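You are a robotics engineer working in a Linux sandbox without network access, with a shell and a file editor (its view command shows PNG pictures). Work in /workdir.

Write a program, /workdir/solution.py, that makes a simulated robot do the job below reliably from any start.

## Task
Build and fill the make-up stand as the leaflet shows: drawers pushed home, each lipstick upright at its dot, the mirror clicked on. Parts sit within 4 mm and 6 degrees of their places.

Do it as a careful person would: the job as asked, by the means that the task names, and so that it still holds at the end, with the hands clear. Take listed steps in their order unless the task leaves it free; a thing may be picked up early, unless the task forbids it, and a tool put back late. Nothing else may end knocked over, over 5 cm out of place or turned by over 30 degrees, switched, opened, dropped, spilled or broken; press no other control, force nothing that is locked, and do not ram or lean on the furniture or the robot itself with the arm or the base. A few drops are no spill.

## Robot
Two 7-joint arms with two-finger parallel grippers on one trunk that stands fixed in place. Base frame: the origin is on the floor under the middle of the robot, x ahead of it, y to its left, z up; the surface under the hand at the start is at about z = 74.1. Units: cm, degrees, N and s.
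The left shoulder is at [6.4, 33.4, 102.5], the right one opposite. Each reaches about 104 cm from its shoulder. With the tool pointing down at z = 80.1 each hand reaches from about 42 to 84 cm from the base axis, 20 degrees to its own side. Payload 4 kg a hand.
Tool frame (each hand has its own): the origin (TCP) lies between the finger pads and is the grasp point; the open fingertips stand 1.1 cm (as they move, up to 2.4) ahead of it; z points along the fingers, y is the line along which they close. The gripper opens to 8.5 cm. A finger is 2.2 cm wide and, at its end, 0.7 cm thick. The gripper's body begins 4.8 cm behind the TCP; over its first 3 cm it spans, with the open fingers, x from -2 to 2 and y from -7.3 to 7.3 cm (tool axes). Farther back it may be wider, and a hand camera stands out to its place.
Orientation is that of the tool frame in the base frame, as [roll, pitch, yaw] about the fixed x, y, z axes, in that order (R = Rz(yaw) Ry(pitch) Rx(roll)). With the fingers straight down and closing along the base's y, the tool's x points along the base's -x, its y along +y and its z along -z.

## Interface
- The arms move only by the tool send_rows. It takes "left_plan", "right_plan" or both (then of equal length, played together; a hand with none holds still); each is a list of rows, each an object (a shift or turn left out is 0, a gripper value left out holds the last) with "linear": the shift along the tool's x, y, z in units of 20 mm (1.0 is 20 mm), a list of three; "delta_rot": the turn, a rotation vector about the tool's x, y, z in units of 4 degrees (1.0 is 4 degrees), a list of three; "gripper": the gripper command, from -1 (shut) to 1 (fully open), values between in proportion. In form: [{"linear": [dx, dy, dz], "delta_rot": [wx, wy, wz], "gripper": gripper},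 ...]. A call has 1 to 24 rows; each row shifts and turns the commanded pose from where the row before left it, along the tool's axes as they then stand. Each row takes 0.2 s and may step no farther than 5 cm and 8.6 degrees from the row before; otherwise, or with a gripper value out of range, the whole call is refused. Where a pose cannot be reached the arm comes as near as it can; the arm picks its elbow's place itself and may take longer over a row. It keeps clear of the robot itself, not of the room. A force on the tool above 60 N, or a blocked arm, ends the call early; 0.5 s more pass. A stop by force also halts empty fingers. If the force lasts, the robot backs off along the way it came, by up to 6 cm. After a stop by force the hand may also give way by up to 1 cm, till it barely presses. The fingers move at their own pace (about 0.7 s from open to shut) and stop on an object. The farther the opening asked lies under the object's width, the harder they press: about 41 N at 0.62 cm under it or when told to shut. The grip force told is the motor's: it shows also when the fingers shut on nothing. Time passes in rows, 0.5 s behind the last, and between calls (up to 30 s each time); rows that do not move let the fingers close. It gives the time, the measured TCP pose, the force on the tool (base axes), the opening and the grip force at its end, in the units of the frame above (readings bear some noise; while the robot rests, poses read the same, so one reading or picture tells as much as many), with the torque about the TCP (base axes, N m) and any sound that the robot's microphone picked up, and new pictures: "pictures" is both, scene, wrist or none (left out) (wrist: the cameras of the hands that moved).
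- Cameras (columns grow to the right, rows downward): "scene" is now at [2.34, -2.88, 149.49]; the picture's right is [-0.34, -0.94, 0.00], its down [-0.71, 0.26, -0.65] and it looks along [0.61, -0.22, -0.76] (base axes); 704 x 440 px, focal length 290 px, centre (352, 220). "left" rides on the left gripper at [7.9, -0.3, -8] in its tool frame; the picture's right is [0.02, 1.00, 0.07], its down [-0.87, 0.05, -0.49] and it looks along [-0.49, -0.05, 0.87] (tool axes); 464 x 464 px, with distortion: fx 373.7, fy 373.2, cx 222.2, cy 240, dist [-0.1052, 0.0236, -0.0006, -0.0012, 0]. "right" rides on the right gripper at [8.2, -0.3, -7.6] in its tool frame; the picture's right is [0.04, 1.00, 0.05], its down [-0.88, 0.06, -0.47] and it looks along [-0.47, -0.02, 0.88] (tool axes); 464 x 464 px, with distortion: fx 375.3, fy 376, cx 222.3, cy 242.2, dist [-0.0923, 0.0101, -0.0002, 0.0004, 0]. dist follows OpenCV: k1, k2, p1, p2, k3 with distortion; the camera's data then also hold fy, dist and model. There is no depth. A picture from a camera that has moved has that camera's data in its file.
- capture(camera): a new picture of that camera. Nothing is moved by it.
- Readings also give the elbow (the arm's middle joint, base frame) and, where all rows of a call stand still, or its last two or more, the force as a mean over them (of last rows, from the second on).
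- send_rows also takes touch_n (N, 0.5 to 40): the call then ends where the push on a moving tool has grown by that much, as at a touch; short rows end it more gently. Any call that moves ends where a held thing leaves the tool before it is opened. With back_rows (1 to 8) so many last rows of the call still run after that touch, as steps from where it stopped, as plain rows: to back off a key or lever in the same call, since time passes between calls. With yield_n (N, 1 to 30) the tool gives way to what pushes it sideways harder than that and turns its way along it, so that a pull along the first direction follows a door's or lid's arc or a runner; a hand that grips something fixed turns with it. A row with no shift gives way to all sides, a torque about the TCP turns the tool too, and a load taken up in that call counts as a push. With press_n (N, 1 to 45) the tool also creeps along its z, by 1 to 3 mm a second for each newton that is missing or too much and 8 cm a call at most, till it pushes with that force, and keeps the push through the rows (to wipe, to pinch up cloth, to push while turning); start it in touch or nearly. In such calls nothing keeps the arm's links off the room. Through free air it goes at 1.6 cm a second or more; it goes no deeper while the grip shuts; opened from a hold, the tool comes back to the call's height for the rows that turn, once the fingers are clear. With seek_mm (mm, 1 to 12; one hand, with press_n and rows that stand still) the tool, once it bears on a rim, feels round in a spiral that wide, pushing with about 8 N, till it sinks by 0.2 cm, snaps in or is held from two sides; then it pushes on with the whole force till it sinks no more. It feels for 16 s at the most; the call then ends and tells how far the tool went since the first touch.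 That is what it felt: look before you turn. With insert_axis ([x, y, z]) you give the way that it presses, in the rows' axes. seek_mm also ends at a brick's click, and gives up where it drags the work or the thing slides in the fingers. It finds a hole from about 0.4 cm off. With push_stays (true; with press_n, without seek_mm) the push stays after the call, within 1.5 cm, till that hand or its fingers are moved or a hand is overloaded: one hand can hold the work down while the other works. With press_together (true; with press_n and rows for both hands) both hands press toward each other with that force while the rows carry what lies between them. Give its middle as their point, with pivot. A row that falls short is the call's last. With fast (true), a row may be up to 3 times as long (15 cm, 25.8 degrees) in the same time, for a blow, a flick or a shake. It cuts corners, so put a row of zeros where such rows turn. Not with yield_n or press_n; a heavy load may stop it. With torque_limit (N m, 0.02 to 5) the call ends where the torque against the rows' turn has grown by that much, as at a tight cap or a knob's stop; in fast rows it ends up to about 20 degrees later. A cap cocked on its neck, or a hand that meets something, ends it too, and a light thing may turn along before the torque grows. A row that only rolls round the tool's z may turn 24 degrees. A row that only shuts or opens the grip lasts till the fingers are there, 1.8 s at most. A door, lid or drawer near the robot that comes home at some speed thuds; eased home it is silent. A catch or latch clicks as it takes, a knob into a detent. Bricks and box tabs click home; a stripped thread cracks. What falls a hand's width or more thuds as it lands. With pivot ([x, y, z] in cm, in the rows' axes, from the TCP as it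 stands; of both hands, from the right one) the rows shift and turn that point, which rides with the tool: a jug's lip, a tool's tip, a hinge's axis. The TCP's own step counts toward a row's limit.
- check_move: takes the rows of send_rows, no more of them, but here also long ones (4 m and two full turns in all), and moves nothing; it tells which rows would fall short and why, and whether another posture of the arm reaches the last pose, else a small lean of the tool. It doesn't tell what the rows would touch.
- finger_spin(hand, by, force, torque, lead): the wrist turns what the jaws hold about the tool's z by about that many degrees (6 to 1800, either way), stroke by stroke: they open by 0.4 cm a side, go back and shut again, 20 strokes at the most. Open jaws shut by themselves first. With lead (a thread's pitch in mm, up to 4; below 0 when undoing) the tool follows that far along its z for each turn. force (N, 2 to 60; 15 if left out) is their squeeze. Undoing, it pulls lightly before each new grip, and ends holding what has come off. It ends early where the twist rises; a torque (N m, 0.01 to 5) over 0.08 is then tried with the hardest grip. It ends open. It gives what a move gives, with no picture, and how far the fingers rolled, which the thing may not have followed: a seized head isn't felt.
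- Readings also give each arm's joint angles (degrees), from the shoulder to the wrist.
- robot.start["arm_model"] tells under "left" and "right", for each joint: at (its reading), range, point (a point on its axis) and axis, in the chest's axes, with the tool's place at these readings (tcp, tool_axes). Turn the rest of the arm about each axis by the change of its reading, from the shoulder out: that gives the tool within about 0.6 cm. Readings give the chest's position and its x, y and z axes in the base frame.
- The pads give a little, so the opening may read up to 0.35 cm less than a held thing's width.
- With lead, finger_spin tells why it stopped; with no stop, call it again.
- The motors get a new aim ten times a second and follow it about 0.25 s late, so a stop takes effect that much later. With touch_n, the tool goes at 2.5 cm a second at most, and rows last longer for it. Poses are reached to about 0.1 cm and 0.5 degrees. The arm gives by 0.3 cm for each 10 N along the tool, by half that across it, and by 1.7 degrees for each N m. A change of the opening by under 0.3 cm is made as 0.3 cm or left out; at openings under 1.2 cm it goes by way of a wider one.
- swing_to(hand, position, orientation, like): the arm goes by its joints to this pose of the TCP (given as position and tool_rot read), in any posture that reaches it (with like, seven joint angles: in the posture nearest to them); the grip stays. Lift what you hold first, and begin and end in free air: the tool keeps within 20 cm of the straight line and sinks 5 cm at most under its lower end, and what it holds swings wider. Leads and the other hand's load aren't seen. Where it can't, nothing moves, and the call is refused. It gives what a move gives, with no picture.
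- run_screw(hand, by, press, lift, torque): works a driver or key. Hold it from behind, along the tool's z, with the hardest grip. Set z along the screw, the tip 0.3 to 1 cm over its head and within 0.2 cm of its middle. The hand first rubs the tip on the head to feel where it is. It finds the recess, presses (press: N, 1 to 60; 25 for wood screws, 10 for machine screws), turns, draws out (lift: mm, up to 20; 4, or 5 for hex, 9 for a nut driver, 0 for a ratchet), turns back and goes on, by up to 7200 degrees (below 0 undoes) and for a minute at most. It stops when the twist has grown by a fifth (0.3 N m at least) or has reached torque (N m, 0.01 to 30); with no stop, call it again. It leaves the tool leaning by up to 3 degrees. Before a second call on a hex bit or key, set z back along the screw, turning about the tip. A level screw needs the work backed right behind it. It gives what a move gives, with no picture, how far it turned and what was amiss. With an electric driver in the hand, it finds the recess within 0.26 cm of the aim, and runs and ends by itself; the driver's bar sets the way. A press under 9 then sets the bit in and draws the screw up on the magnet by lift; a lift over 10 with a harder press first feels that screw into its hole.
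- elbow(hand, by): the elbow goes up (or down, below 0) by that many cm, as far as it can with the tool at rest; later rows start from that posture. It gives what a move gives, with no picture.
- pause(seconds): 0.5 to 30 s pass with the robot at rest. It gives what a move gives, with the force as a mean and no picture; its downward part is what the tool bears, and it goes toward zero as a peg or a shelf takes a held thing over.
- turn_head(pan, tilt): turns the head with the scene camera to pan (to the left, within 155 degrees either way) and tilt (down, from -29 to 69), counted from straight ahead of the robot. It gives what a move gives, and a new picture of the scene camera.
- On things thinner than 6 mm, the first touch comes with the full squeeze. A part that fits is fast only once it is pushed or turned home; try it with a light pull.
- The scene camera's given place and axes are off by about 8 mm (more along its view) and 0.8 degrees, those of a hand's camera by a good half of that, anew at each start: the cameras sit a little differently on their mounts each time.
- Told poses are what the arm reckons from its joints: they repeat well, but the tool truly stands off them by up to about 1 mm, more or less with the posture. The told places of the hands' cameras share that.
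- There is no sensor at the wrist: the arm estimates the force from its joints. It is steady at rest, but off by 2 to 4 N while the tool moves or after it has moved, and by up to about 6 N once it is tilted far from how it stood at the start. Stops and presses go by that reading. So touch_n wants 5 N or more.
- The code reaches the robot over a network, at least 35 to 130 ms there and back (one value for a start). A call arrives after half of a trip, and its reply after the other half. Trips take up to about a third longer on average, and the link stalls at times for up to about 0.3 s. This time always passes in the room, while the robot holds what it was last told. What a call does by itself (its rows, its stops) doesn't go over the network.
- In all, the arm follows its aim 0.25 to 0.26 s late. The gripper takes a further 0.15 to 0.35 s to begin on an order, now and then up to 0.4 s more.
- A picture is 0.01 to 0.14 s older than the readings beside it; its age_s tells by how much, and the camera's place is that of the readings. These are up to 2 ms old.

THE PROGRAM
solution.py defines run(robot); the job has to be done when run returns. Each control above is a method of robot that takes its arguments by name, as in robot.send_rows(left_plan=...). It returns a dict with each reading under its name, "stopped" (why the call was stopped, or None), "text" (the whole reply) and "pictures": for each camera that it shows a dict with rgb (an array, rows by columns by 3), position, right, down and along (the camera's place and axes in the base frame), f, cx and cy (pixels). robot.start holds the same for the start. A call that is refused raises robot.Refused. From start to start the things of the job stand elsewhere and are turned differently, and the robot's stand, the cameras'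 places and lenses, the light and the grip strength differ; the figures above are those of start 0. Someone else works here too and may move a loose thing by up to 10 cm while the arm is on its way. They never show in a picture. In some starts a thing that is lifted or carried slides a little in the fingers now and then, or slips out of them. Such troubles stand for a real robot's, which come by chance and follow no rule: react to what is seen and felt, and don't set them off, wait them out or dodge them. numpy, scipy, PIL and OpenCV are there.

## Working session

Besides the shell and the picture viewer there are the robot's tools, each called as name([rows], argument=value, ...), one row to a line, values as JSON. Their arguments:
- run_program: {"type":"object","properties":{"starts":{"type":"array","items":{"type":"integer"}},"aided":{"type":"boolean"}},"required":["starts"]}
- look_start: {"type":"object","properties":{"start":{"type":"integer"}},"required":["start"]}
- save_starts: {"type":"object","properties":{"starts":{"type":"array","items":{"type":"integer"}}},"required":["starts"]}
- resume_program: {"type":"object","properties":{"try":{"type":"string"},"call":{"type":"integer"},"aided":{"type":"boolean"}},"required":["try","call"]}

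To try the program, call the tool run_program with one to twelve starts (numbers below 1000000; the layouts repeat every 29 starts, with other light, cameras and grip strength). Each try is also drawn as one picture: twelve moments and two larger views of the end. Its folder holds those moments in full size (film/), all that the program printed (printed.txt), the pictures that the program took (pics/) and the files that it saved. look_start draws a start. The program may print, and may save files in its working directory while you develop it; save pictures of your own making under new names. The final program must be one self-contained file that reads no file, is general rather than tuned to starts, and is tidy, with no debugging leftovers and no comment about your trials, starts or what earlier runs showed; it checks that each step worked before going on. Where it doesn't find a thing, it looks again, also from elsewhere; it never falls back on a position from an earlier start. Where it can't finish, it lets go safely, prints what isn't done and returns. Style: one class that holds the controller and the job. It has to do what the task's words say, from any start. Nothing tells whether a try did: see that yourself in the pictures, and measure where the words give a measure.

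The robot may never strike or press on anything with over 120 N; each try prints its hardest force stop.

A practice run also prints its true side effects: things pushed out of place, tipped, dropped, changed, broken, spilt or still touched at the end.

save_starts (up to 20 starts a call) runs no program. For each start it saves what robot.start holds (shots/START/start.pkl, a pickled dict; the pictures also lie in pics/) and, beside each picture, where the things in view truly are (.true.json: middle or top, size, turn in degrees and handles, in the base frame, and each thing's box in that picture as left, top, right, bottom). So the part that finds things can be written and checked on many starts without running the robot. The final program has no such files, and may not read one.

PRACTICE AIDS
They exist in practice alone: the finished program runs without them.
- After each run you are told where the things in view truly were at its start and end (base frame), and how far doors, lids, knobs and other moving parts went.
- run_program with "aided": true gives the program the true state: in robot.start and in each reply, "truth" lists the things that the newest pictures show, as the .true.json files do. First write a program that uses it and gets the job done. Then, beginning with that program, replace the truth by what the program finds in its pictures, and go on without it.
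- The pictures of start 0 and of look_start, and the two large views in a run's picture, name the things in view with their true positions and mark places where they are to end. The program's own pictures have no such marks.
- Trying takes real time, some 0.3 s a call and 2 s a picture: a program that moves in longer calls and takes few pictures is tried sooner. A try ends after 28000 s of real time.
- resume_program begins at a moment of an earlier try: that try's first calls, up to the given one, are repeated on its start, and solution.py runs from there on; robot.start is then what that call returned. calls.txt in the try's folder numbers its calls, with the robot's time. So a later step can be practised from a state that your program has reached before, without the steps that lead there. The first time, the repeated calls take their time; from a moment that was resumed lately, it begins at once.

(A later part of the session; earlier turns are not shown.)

View /workdir/runs/053_start119/film.png

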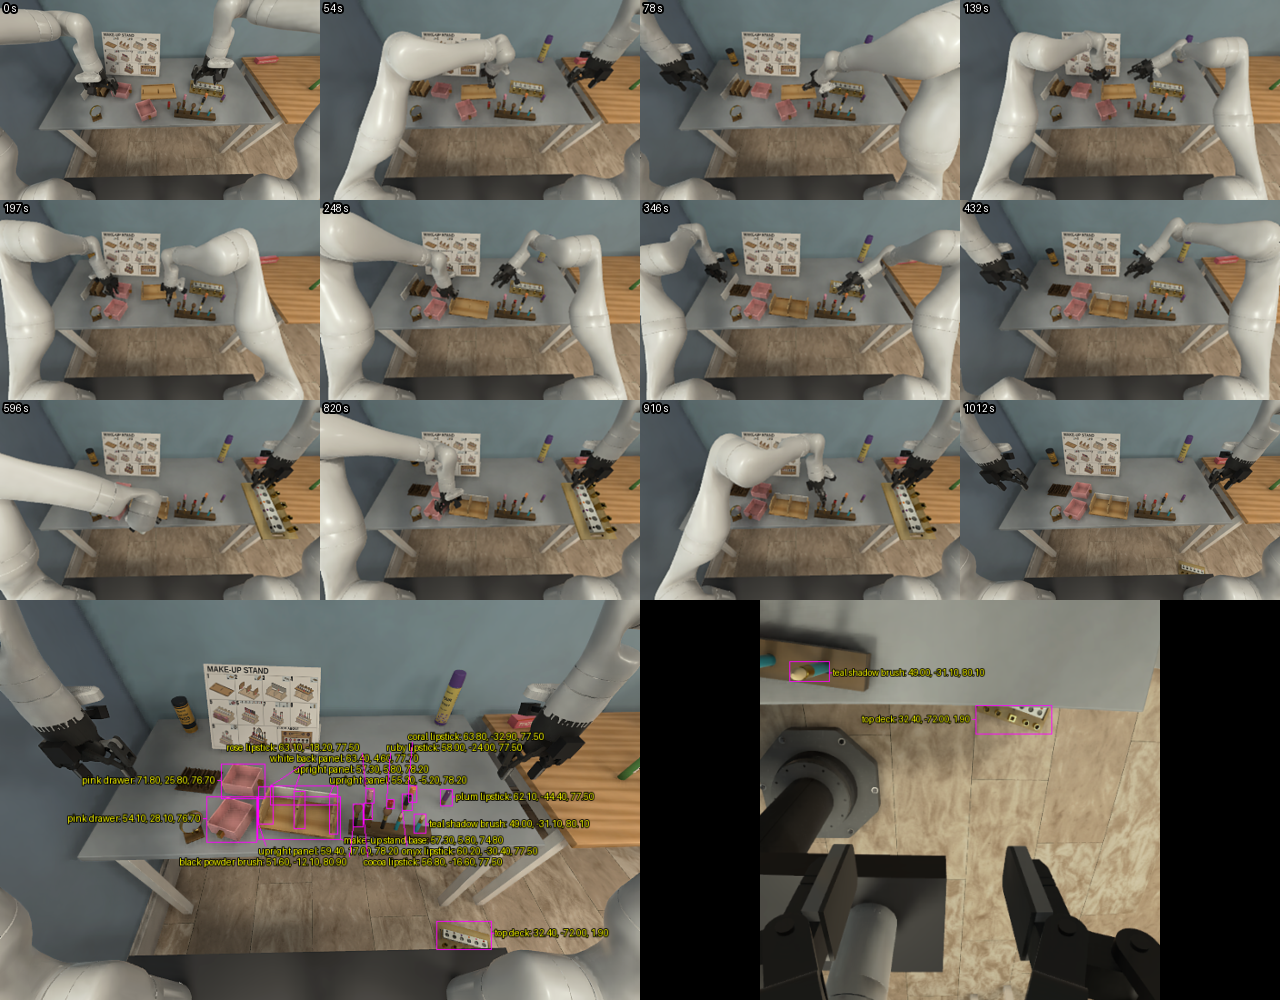

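View /workdir/runs/053_start122/film.png

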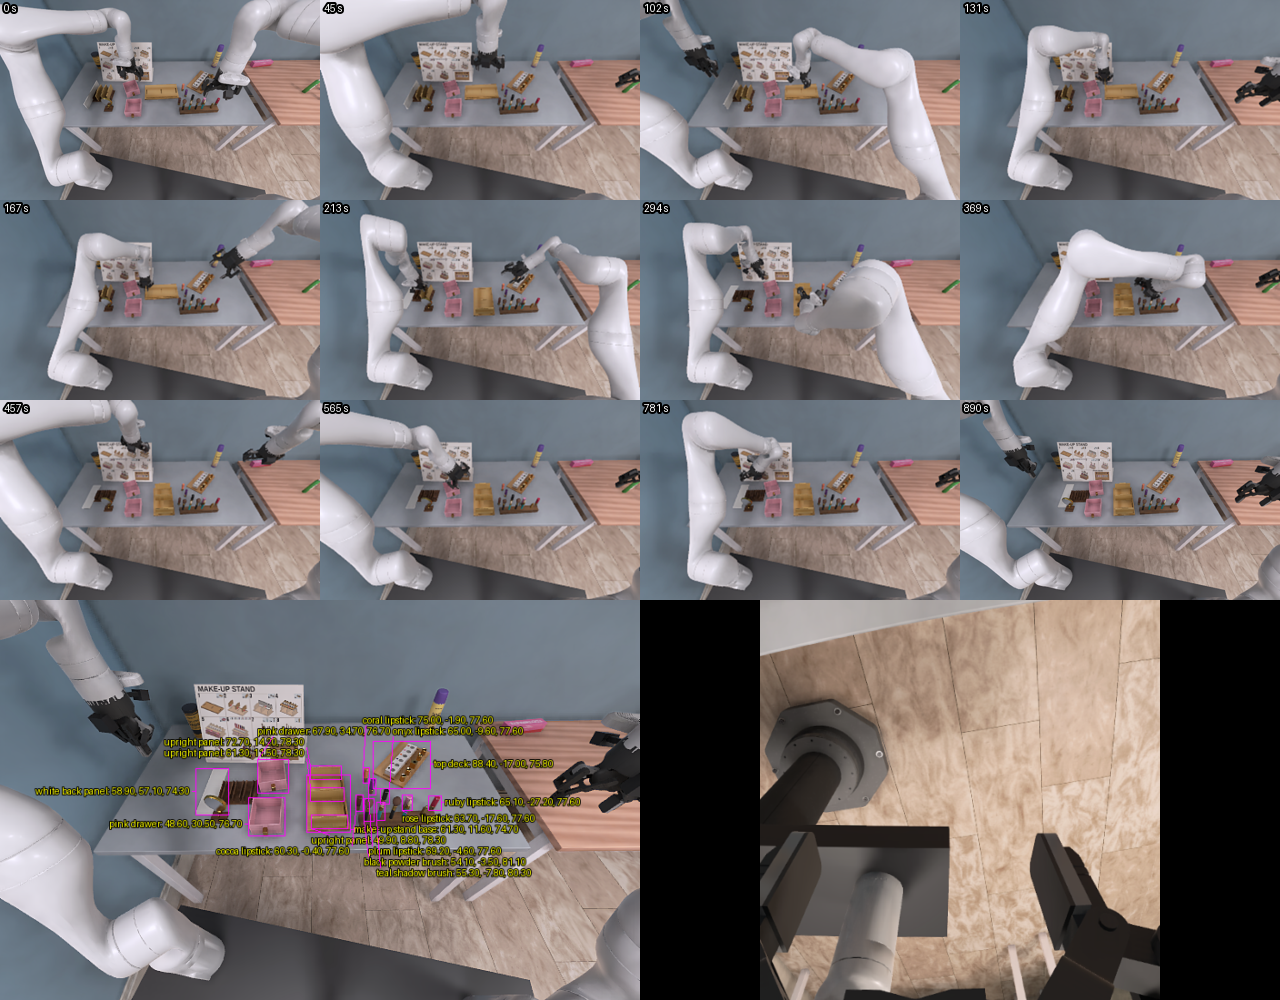

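```bash
cd /workdir && for r in "242 248" "304 311" "369 376" "431 436" "493 498"; do W=170 ./lg.sh 053_start122 $r all; done; cat src/c_parts.py; grep -n "def fingertip" -A8 src/*.py; grep -n "def hand_shape" -A28 src/b_shape.py
```

```text
242 measure back panel 0.92 [0 -0.06 0 0.26 0.03 -0.3]
243    . l 6 [47.12 69.43 80.03] err [-0.02 0.02 -0.06] 0.35 F [-0.4 0.1 0] open 8.52 {'touch_n': 20} 
244    . l 4 [47.14 69.1 75.87] err [-0.03 -0.04 -0.02] 0.35 F [-1.2 0 -0.4] open 8.52 {'touch_n': 9} 
245    . l 2 [47.16 69.12 75.92] err [-0.01 -0.02 0.03] 0.35 F [0.1 0.7 1.1] open 6.92  
246    . l 9 [47.16 69.13 75.89] err [-0.02 0.03 0.59] 0.46 F [0 -1.7 1.4] open 6.92 {'touch_n': 5} stopped in row 6 (left hand): touch; the commanded pose now lies on th
247    . l 2 [47.29 69.81 76.97] err [0.13 0.68 1.08] 0.50 F [-0.8 -1.1 -0.4] open 0.00  stopped in row 1 (left hand): the held thing left the tool
247 MISHAP stopped in row 1 (left hand): the held thing left the tool work>advance>carry_out>fetch>grasp>set_opening>play
247 POINT mishap
304 measure back panel 0.91 [0 -0.05 0 0.13 0 0.23]
305    . l 6 [47.83 67.02 80.1] err [0.01 -0.06 -0.02] 0.47 F [-0.5 -0.3 -0.4] open 8.52 {'touch_n': 20} 
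306    . l 4 [47.83 66.82 75.92] err [-0.01 0 -0.01] 0.19 F [-0.7 -1.2 0.5] open 8.52 {'touch_n': 9} 
307    . l 2 [47.83 66.82 75.92] err [-0.01 0 -0.01] 0.19 F [-0.6 -1.3 0.4] open 6.92  
308    . l 9 [47.87 66.81 75.85] err [0.03 0.03 0.52] 0.54 F [-0.4 -1 -1.3] open 6.92 {'touch_n': 5} stopped in row 7 (left hand): touch; the commanded pose now lies on t
309    . l 2 [48.06 67.28 76.93] err [0.19 0.47 1.08] 0.30 F [0 2.7 13.8] open 0.00  
310    . l 2 [48.08 67.31 76.89] err [0.02 0.03 -0.04] 0.10 F [-1.2 -0.8 -1.8] open 8.52  
311    . l 7 [47.83 67.2 82.83] err [-0.15 -0.44 -1.09] 0.78 F [-1.4 -1.2 -1] open 8.52  
311 MISHAP the fingers did not close on the back panel work>advance>carry_out>fetch>grasp
311 POINT mishap
369 measure back panel 0.85 [-0.02 -0.04 0 0.21 0 -0.08]
370    . l 6 [48.22 64.33 80.12] err [0.01 0.08 0.05] 0.27 F [0 -0.5 -0.1] open 8.52 {'touch_n': 20} 
371    . l 4 [48.29 64.08 75.92] err [0.01 0.06 0.05] 0.27 F [-0.3 -0.5 0] open 8.52 {'touch_n': 9} 
372    . l 2 [48.28 64.06 75.92] err [0 0.04 0.05] 0.27 F [-0.2 -0.3 0.3] open 6.92  
373    . l 9 [48.35 64.04 75.88] err [0.06 0.06 0.61] 0.22 F [-0.7 -0.8 0.9] open 6.92 {'touch_n': 5} stopped in row 6 (left hand): touch; the commanded pose now lies on 
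374    . l 2 [48.5 64.55 76.96] err [0.15 0.51 1.08] 0.74 F [-1.5 2.4 17.8] open 0.00  
375    . l 2 [48.46 64.52 76.99] err [-0.04 -0.03 0.03] 0.00 F [-0.1 0 -0.8] open 8.52  
376    . l 7 [48.16 64.46 82.86] err [-0.14 -0.4 -1.09] 0.71 F [-1.4 -1 0.9] open 8.52  
376 MISHAP the fingers did not close on the back panel work>advance>carry_out>fetch>grasp
376 POINT mishap
431 measure back panel 0.91 [0 -0.05 0 0.23 0.02 -0.26]
432    . l 6 [49.04 61.81 80.01] err [0.01 0.06 -0.1] 0.16 F [0.1 -0.8 1] open 8.52 {'touch_n': 20} 
433    . l 4 [49.07 61.59 75.87] err [0.01 0.06 -0.04] 0.16 F [-0.5 -0.2 0.4] open 8.52 {'touch_n': 9} 
434    . l 2 [49.06 61.6 75.88] err [0 0.07 -0.03] 0.16 F [-0.6 -0.2 0.4] open 6.92  
435    . l 9 [49.07 61.7 75.83] err [0.01 0.2 0.52] 0.33 F [-0.5 -0.1 1.6] open 6.92 {'touch_n': 5} stopped in row 7 (left hand): touch; the commanded pose now lies on th
436    . l 2 [49.35 62.2 76.98] err [0.28 0.5 1.15] 1.03 F [-0.3 -1.5 0.3] open 0.12  stopped in row 2 (left hand): the force on the tool passed its limit at 60 N (the re
436 MISHAP stopped in row 2 (left hand): the force on the tool passed its limit at 60 N (the readings are from after the stop) work>advance>carry_out>fetch>grasp>set_open
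436 POINT mishap
493 measure back panel 0.84 [-0.02 -0.03 0 0.19 0 -0.1]
494    . l 6 [51.19 59.85 80.09] err [-0.04 0.17 -0.06] 0.41 F [-0.3 -0.8 -0.6] open 8.52 {'touch_n': 20} 
495    . l 4 [50.2 59.37 76.05] err [-0.04 0.12 -0.04] 0.35 F [-0.3 -0.2 -1.6] open 8.52 {'touch_n': 9} 
496    . l 2 [50.21 59.37 76.08] err [-0.03 0.12 -0.01] 0.31 F [-0.4 -0.9 -0.5] open 6.92  
497    . l 9 [50.21 59.4 76.04] err [0.12 0.21 0.53] 0.51 F [-0.6 -0.5 0.1] open 6.92 {'touch_n': 5} stopped in row 7 (left hand): touch; the commanded pose now lies on t
498    . l 2 [50.46 59.56 77.16] err [0.25 0.16 1.12] 0.70 F [-1.8 0.6 3.7] open 0.00  stopped in row 1 (left hand): the held thing left the tool
498 MISHAP stopped in row 1 (left hand): the held thing left the tool work>advance>carry_out>fetch>grasp>set_opening>play
498 POINT mishap


# ---------------------------------------------------------------- the parts
# Each part's frame lies at the middle of its foot, as the part sits in the stand: x along the stand, y to its rear.
# The sizes are nominal; the kit's true scale is measured in the pictures.

SLOTS = (-11.8, 0., 11.8)
HOLES = (-9., -5.4, -1.8, 1.8, 5.4, 9.)
CUPS = {'powder brush': (-10., 10.), 'shadow brush': (-5.6, 5.6)}
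BAYS = (-5.9, 5.9)
FOOTPRINT = np.array([(-13.2, 13.2), (-7.5, 7.5)])
FORECOURT = np.array([(-11.3, 11.3), (-21.6, -7.5)])  # where the drawers are led in
ROUND = 24  # the number of ways round in which a round part is tried
DEEP_GRIP = 2.7  # how low an upright is held to slide the base by it
PANELS = ('upright', 'back panel')
SHADES = ('ruby', 'rose', 'coral', 'plum', 'cocoa', 'onyx')
SLOT_Y, GROOVE_Y, DRAWER_Y, HOLE_Y, DOT_Y, CUP_Y = .1, 6.55, .2, .1, -1.68, 5.2
BASE_TOP, TAB, STOREY, DECK_TOP, HOLE_FLOOR, HOLDER_TOP, CUP_TOP, POST_TOP, PIN = 1.4, .8, 5.8, .9, 1.3, 2.9, 3.7, 7., 1.25


def base_items():
    items = box(13.2, 7.5, (.22, BASE_TOP), 'wood') + box(12.4, 6.7, (0, .22), '', False)
    return items + rim(0, GROOVE_Y, BASE_TOP, 12.05, .335) + sum((rim(x, SLOT_Y, BASE_TOP, .44, 2.55) for x in SLOTS), [])


def upright_items():
    items = [item for item in box(.4, 6, (TAB, TAB + STOREY), 'wood') if item[0] == 'solid' or abs(item[1][1]) > 2.5]
    return items + [item for item in box(.38, 2.48, (.05, 7.3), 'wood')
                    if item[0] == 'solid' or not TAB < item[1][2] < TAB + STOREY]


def deck_items():
    items = box(13.2, (-6.6, 7.4), (0, DECK_TOP), 'wood') + box(10.8, (-2.4, 1.8), (DECK_TOP, HOLDER_TOP), 'white')
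    items += box(1.18, (CUP_Y - 1.18, CUP_Y + 1.18), (DECK_TOP, CUP_TOP), 'brass') + rim(0, CUP_Y, CUP_TOP, .64, .64)
    for x in SLOTS[::2]:
        items += rim(x, 0, DECK_TOP, .44, 2.55)
    for x in HOLES:
        items += ring((x, HOLE_Y, HOLDER_TOP), 1.) + ring((x, DOT_Y, HOLDER_TOP), .47)
    for x in sum(CUPS.values(), ()):
        items += rod(x, CUP_Y, (DECK_TOP, CUP_TOP), .9, 'brass')
    return items


def drawer_items():
    items = [item for item in box(5.35, 6, (0, 5.45), 'pink') if item[0] == 'edge'] + rim(0, 0, 5.45, 4.96, 5.61)
    for side in (-1, 1):
        items += box((4.96 * side, 5.35 * side), 6, (0, 5.45), 'pink', False)
        items += box(5.35, (5.61 * side, 6 * side), (0, 5.45), 'pink', False)
    return items + box(5.35, 6, (0, .4), 'pink', False) + box(.75, (-7.95, -6), (2.05, 4.1), 'brass')


def lipstick_items(shade):
    items = rod(0, 0, (0, 2.55), .94, 'brass') + rod(0, 0, (2.55, 7.1), .94, shade)
    return items + ring(.05 * Z, .92) + ring(2.55 * Z, .94) + ring(7.08 * Z, .92)


def brush_items(handle, head, heights, radii):
    items = rod(0, 0, (0, 7.5), .6, handle) + rod(0, 0, (7.5, 9.5), .6, 'brass') + ring(.05 * Z, .58) + ring(7.5 * Z, .6)
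    for low, high, radius in zip(heights, heights[1:], radii):
        items += rod(0, 0, (low, high), radius, head, False)
    return items


def mirror_items():
    disc = shift(z=5.65) @ turn(X, 90)
    items = [('solid', disc, np.array([4, 4, .42]), True, 'brass'), ('solid', disc, np.array([3.7, 3.7, .6]), True, '')]
    for radius, y in ((4, -.42), (4, .42), (3.7, -.6), (3.7, .6)):
        items += ring((0, y, 5.65), radius, (X, Z))
    return items + rod(0, 0, (0, 1.7), .86, 'brass') + ring(.05 * Z, .84)


def leaflet_items():
    """The board, with the wooden patches of its two boldest drawings."""
    patches = ((6.1, 18.4), (1.7, 3.5)), ((6.1, 18.4), (5.4, 7.7)), ((-5, -1), (2.4, 4))
    return box(20.9, (0, .2), (0, 29.7), '') + sum((box(xs, (-.06, 0), zs, 'wood', False) for xs, zs in patches), [])


def grips(width, closing, xs, ys, zs, cost=0., leans=range(-60, 61, 10), reach=1.):
    """Ways to hold a part: the fingers close along an axis, lean about it and reach so far past one of the points."""
    return [Record(width=width, closing=closing, point=np.array(point, float), lean=lean, flip=flip, reach=reach,
                   cost=cost + .6 * norm(np.abs(point) - np.abs([xs[0], ys[0], zs[0]])),
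                   axes=aligning(Y, closing) @ turn(Y, lean) @ FINGERS_DOWN @ turn(Z, flip))
            for point in itertools.product(xs, ys, zs) for flip in (0, 180) for lean in leans]


def low_grips(width, closing, xs, ys, zs, height, downs=(-90, 90)):
    """Grips for a fallen part, whose points lie at that height above the table; at the leans in downs the tool points down."""
    return [grip for down in downs for tilt in (0, -15, 15, -30, 30) for slope in [np.radians(abs(tilt))]
            for grip in grips(width, closing, xs, ys, zs, 8 + .15 * abs(tilt) / height, [down + tilt],
                              (.95 * height - .14 - 1.1 * np.sin(slope)) / np.cos(slope))]


def tipped(axis, *angles):
    return [turn(axis, angle) for angle in angles]


PUSHES = grips(0, X, [0], [-13], [3.5], leans=range(-30, 61, 15)) + grips(0, Y, [0], [-13], [3], 2, range(-45, 46, 15))


def all_kinds():
    """Each kind of thing: how many ways round it looks the same, its grips, the depth of its seat, the ways in which it
    may fall, and how high it stands at first and how deep in its holder."""
    def kind(items, symmetry, holds=(), depth=0., falls=tipped(X, 25, 50, 72, 90, 108), stance=pose(), sunk=0.):
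        return Record(shape=shape(items), symmetry=symmetry, stance=stance, sunk=sunk, depth=depth, falls=falls,
                      turns=np.array([turn(Z, 360 * i / symmetry) for i in range(symmetry)]),
                      grips=[grip for grip in holds if symmetry == 1 or grip.closing[2] or not grip.flip])

    raised, cup, leaning = shift(z=.38), CUP_TOP - DECK_TOP, (0, 18, 36, 54, 72, 90)
    upright = (grips(.8, X, [0], [0, -2, 2, -4.6, 4.6], [5.2, 6.2]) + grips(.8, X, [0], [0], [6.95], 4)
               + grips(.8, X, [0], [0], [DEEP_GRIP], 8) + grips(.8, X, [0], [0], [7.7], 30)
               + low_grips(STOREY, Z, [0], [-4.2, 4.2], [TAB + STOREY / 2], .4))
    panel = grips(.6, Y, [-2.5, 2.5, -5, 5, -8, 8], [0], [4.4, 5.5]) + low_grips(6.47, Z, [0, -4, 4, -8, 8], [0], [3.27], .3, [0])
    deck = (grips(4.2, Y, [0, -2.8, 2.8], [-.3], [2.3]) + grips(4.2, Y, [0, -2.8, 2.8], [-.3], [2.7], 4)
            + grips(4.2, Y, [-7, 7], [-.3], [2.3, 2.7], 24) + grips(2.36, X, [0], [CUP_Y], [2.7, 3.1], 14, range(-65, 66, 5)))
    drawer = (grips(.39, Y, [-2.4, 2.4], [-5.8], [4]) + grips(.39, Y, [0], [5.8], [4], 3)
              + grips(.39, X, [-5.15, 5.15], [-3.5], [4], 9) + grips(1.5, X, [0], [-7.4, -7.9], [3.1], 6, range(-30, 211, 15))
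              + grips(2.05, Z, [0], [-7.4], [3.08], 9, range(-90, 91, 30)))
    brush = grips(1.2, Y, [0], [0], [7, 6, 8, 4.5]) + low_grips(1.2, Y, [0], [0], [7, 3.5], .6)
    post = grips(1.2, Y, [0], [0], [5.4]) + low_grips(1.2, Y, [0], [0], [5.4, 2], .6)
    mirror = grips(1.2, Y, [0], [0], [6.7]) + low_grips(1.72, X, [0], [0], [.2], .86)
    lipstick = (grips(1.88, Y, [0], [0], [5.3]) + low_grips(1.88, Y, [0], [0], [5.3, 1.8], .94)
                + grips(1.88, Y, [0], [0], [3.5], 16, (-105, -90, -75, 75, 90, 105), .35))
    return {
        'base': kind(base_items(), 1, falls=()),
        'upright': kind(upright_items(), 2, upright, TAB, tipped(Y, *leaning) + [turn(X, 28) @ turn(Y, 90)], raised, 1.2),
        'back panel': kind(box(12, .3, (.03, 6.5), 'white'), 2, panel, TAB,
                           tipped(X, *leaning) + [turn(Y, 20) @ turn(X, 90)], raised),
        'deck': kind(deck_items(), 1, deck, TAB, ()),
        'drawer': kind(drawer_items(), 1, drawer, falls=tipped(X, -90, -15, 15, 180) + tipped(Y, -90, -15, 15, 90)),
        'powder brush': kind(brush_items('ebony', 'sable', (9.5, 10.6, 12.8, 13.4), (.9, 1.3, .9)),
                             ROUND, brush, cup, stance=raised, sunk=2.3),
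        'shadow brush': kind(brush_items('teal', 'cream', (9.5, 11.1, 11.8), (.55, .35)), ROUND, brush, cup, stance=raised, sunk=2.3),
        'post': kind(box(.6, .6, (0, POST_TOP), 'brass') + rod(0, 0, (POST_TOP, POST_TOP + PIN), .29, 'brass'),
                     4, post, cup, stance=raised, sunk=2.3),
        'mirror': kind(mirror_items(), 2, mirror, PIN, tipped(X, 20, 45, 70, 90, 105), shift(z=.9)),
        'leaflet': kind(leaflet_items(), 1, falls=(), stance=turn(X, -30)),
        **{shade + ' lipstick': kind(lipstick_items(shade), ROUND, lipstick, HOLDER_TOP - HOLE_FLOOR) for shade in SHADES}}


def resting(body, turned):
    """The pose in which a shape, so turned, lies on the floor of its frame."""
    corners = apply(turned, body.corners)
    return shift(*-apply(turned, body.centre)[:2], -corners[..., 2].min()) @ turned


def seat_of(place):
    return place.host.part.pose @ place.seat


def fingertip(opening):
    """How far the fingertips stand ahead of the TCP."""
    return np.sqrt(5.749 ** 2 - (opening / 2 - .57) ** 2) - 3.3


@functools.lru_cache(maxsize=None)
def hand_shape(opening, skin=False):
    gap, tip = opening / 2, fingertip(opening)
    boxes = [(2, 6.3 + gap / 4, (-9.8, -4.75)), ((-5.4, -3), 1.5, (-12.3, -8.2)),
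             ((6.4, 9.9), 1.7, (-11.6, -7.6)), ((3, 8), 1.7, (-14, -10.5)), ((3.8, 7.6), 4.7, (-17, -14))]
    items = rod(0, 0, (-14, -8.5), 3.9, '', False) + rod(0, 0, (-36, -14), 4.9, '', False)
    for side in (-1, 1):
        def span(inner, outer):
            return side * inner, side * min(outer, 7.4)

        boxes += [(1.1, span(gap, gap + .7), (tip - 3.75, tip)), (.8, span(gap + .1, gap + 1.25), (tip - 4.2, tip - .65)),
                  (1.35, span(gap + .1, gap + 3), (tip - 5.8, tip - 4.2)),
                  (1.95, span(gap + .1, gap + 1.4), (tip - 5.8, tip - 4.4)),
                  (1.95, span(.7 * gap + .2, gap + 4.4), (-4.75, tip - 5.6))]
        for x, y in ((1.103, .156), (1.103, .664), (-1.088, .005)):
            items += line((x, side * (gap + y), tip - 3.4), (x, side * (gap + y), tip - .5), step=.2)
        items += line((-.7, side * gap, tip + .01), (.7, side * gap, tip + .01), step=.15)
        for x, z in ((1.06, tip - .272), (1.1, tip - 3.732)):
            items += line((x, side * (gap + .18), z), (x, side * (gap + .6), z), step=.05)
    return shape(items + sum((box(*limits, '', False) for limits in boxes), []), skin)
src/c_parts.py:150:def fingertip(opening):
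src/c_parts.py-151-    """How far the fingertips stand ahead of the TCP."""
src/c_parts.py-152-    return np.sqrt(5.749 ** 2 - (opening / 2 - .57) ** 2) - 3.3
src/c_parts.py-153-
src/c_parts.py-154-
src/c_parts.py-155-@functools.lru_cache(maxsize=None)
src/c_parts.py-156-def hand_shape(opening, skin=False):
src/c_parts.py-157-    gap, tip = opening / 2, fingertip(opening)
src/c_parts.py-158-    boxes = [(2, 6.3 + gap / 4, (-9.8, -4.75)), ((-5.4, -3), 1.5, (-12.3, -8.2)),
```

```bash
cd /workdir && cat dev.py | head -70; sed -n 1,217p src/d_edge.py | grep -n "def " ; grep -n "def fit" -A22 src/d_edge.py; grep -l "REFOUND back panel\|REFOUND upright" runs/*/log.txt 2>/dev/null | head -30; ls runs/053_start122 | head -20
```

```text
import glob,pickle,time,sys
for _f in sorted(glob.glob('/workdir/src/[a-e]_*.py')): exec(compile(open(_f).read(),_f,'exec'))
open('/tmp/cls.py','w').write(''.join(open(f).read() for f in sorted(glob.glob('/workdir/src/[f-m]_*.py'))))
for _f in ('/tmp/cls.py','/workdir/src/z_log.py'): exec(compile(open(_f).read(),_f,'exec'))
def wire(im,view,body,F,k=1,col=(0,255,255)):
    C=camera_of(view)
    for P in apply(F,body.corners):
        if apply(inverse(C),P)[:,2].min()>1: cv2.polylines(im,[cv2.convexHull((project(view,C,P)*k).astype(np.int32))],True,col,1,cv2.LINE_AA)
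def sheet(ims,cols,f='/workdir/v/a.jpg'):
    ims=list(ims)
    while len(ims)%cols: ims.append(0*ims[0])
    cv2.imwrite(f,np.vstack([np.hstack(ims[i:i+cols]) for i in range(0,len(ims),cols)]),[1,92])
def ray(v,u):
    K=np.array([[v.focal[0],0,v.centre[0]],[0,v.focal[1],v.centre[1]],[0,0,1]])
    x=cv2.undistortPoints(np.array([[u]],float),K,np.array(v.lens,float))[0,0];C=camera_of(v);return C[:3,3],unit(C[:3,:3]@np.r_[x,1])
def plan_map(p,extra=()):
    im=cv2.cvtColor(np.uint8(p.table*110),8)
    def put(P,col):
        c=np.clip(np.rint((P[:,:2]-GRID_ORIGIN)/CELL).astype(int),0,np.array(GRID_CELLS)-1); im[c[:,0],c[:,1]]=col
    put(p.holders,(0,0,255))
    for t in p.things: put(apply(p.where(t),t.shape.skin),{'post':(0,255,0),'mirror':(255,0,255)}.get(t.name,(0,255,255)))
    for P,col in extra: put(P,col)
    return im[::-1,::-1].copy()
from tape import tape
class Replay:
    """plays back a recorded run; raises EOFError where the calls differ"""
    class Refused(Exception): pass
    def __init__(self,run):
        self.T=tape(run); self.i=0; self.start=self.dec(self.T[0][2])
    def dec(self,r): return dict(r,pictures={k:dict(p,rgb=cv2.imdecode(p['rgb'],1)) for k,p in r['pictures'].items()})
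    def __getattr__(self,name):
        def call(**kw):
            self.i+=1; LOG.calls=self.i
            if self.i>=len(self.T) or self.T[self.i][0]!=name: raise EOFError((self.i,name))
            return self.dec(self.T[self.i][2])
        return call
def tape_views(p,run,upto=9999):
    """all views of a run, made for builder p"""
    R=Replay(run); out=[]; keep=p.state,p.robot; p.robot=R
    for i,(n,kw,r) in enumerate(R.T[:upto+1]):
        if n=='capture': R.i=i-1; v=p.picture(kw['camera']); v.call=i; out.append(v)
        else: p.state=r
    p.state,p.robot=keep; return out
def world(run):
    R=Replay(run); p=StandBuilder(R); p.__dict__.update(pickle.load(open(glob.glob(f'/workdir/runs/{run}*/world.pkl')[0],'rb'))); return p
def old_world(i):
    import vt
    D=vt.survey(i,'010' if i in (9,25) else '011'); p=StandBuilder(Record(start=D[0])); p.__dict__.update(pickle.load(open(f'/workdir/w/{i}.pkl','rb'))); V=[]
    for s in D[1:]:
        p.state=s; p.robot.capture=lambda camera: p.state; V+=[p.picture(h) for h in SIDES]
    return p,V
def crops(p,V,t,centre=None,half=None,n=8,size=200,draw=True):
    """zoomed crops of a thing in the views that show it"""
    c=apply(placed(t,V[0]),t.shape.centre if centre is None else centre); half=half or t.shape.radius*1.1; out=[]
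    for v in sorted(V,key=lambda v:norm(v.told[:3,3]-c)):
        if t.hand: c=apply(placed(t,v),t.shape.centre if centre is None else centre)
        C=camera_of(v,t)
        if inside(v,project(v,C,c)) and visible(v,c[None],[])[0] or t.hand:
            u=project(v,C,c); r=half*v.focal[0]/norm(C[:3,3]-c); k=size/2/r
            M=np.array([[k,0,size/2-k*u[0]],[0,k,size/2-k*u[1]]]); im=cv2.warpAffine(np.uint8(255*(v.rgb[:,:,::-1]/255)**.8),M,(size,size),flags=cv2.INTER_CUBIC)
            for s in sightings([v],[t],p.things) if draw else ():
                match(s,1.)
                for q,o,w in zip(s.pixels,s.offsets,s.strength): cv2.circle(im,tuple(np.rint((M@np.r_[q,1])*8).astype(int).tolist()),8,(0,255,0) if abs(o)<1.2 and w>.4 else (0,0,255),-1,cv2.LINE_AA,3)
            out.append(im)
    return (out+[np.zeros((size,size,3),np.uint8)]*n)[:n]
def offline(i,run):
    p=StandBuilder(Replay(run)); p.__dict__.update(pickle.load(open(f'/workdir/w/{i}.pkl','rb'))); return p,tape_views(p,run,60)
def ready(f):
    """a builder from a saved world, with the present kinds, as after the survey"""
    d=pickle.load(open(f,'rb')); p=StandBuilder.__new__(StandBuilder); p.__dict__.update(d); s=p.scale; p.kinds=all_kinds(); p.scale=1.; p.resize(s)
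5:def told_camera(picture):
10:def make_view(name, picture, mount, tools, hands):
19:def camera_of(view, subject=None):
25:def placed(subject, view):
29:def project(view, camera, points):
39:def inside(view, pixels, border=3):
43:def sample(image, pixels):
49:def unhidden(eye, points, blockers):
61:def visible(view, points, things, subject=None):
70:def sighting(view, subject, others):
88:def sightings(views, subjects, others=()):
93:def riding(seen, carrier):
100:def finger_sightings(views):
104:def scan(seen, reach):
120:def match(seen, tolerance):
133:def leverage(seen, frame):
139:def normal_equations(all_seen, free, tolerance, extra=None, extras=0):
160:def adjust(all_seen, free, tolerances=(2.5, 1.5, 1., .8, .8), extra=None, extras=0):
170:def search(all_seen, record, spread, moves):
197:def support(all_seen):
208:def fit(subject, views, spread, others=(), wide=True):
208:def fit(subject, views, spread, others=(), wide=True):
209-    """Fits a thing's pose to the views; returns its support, the amount in sight and the pose's covariance."""
210-    free = [(subject, np.asarray(spread, float), subject.pose)]
211-    all_seen = sightings(views, [subject], others)
212-    if wide and all_seen:
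213-        search(all_seen, subject, spread, lambda seen: leverage(seen, placed(subject, seen.view)))
214-        adjust(all_seen, free, (2.,))
215-        all_seen = sightings(views, [subject], others)
216-    _, covariance = adjust(all_seen, free, (1.5, 1., .8, .8))
217-    return Record(covariance=covariance, **dict(zip(('support', 'amount'), support(all_seen))))
runs/029_start1/log.txt
runs/029_start2/log.txt
runs/030_start26/log.txt
runs/032_start6/log.txt
runs/038_start35/log.txt
runs/038_start53/log.txt
runs/039_start34/log.txt
runs/039_start60/log.txt
runs/040_start89/log.txt
runs/041_start47/log.txt
runs/043_start43/log.txt
runs/044_start43/log.txt
runs/045_start52/log.txt
runs/045_start56/log.txt
runs/045_start59/log.txt
runs/046_start59/log.txt
runs/049_start52/log.txt
runs/051_start110/log.txt
runs/052_start110/log.txt
runs/053_start122/log.txt
calls.txt
film
film.png
fit_0049_upright.jpg
fit_0065_upright.jpg
fit_0072_upright.jpg
fit_0076_upright.jpg
fit_0080_upright.jpg
fit_0094_upright.jpg
fit_0101_upright.jpg
fit_0115_upright.jpg
fit_0122_upright.jpg
fit_0126_upright.jpg
fit_0132_upright.jpg
fit_0142_upright.jpg
fit_0151_upright.jpg
fit_0155_upright.jpg
fit_0179_back.jpg
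fit_0224_base.jpg
fit_0231_back.jpg
```

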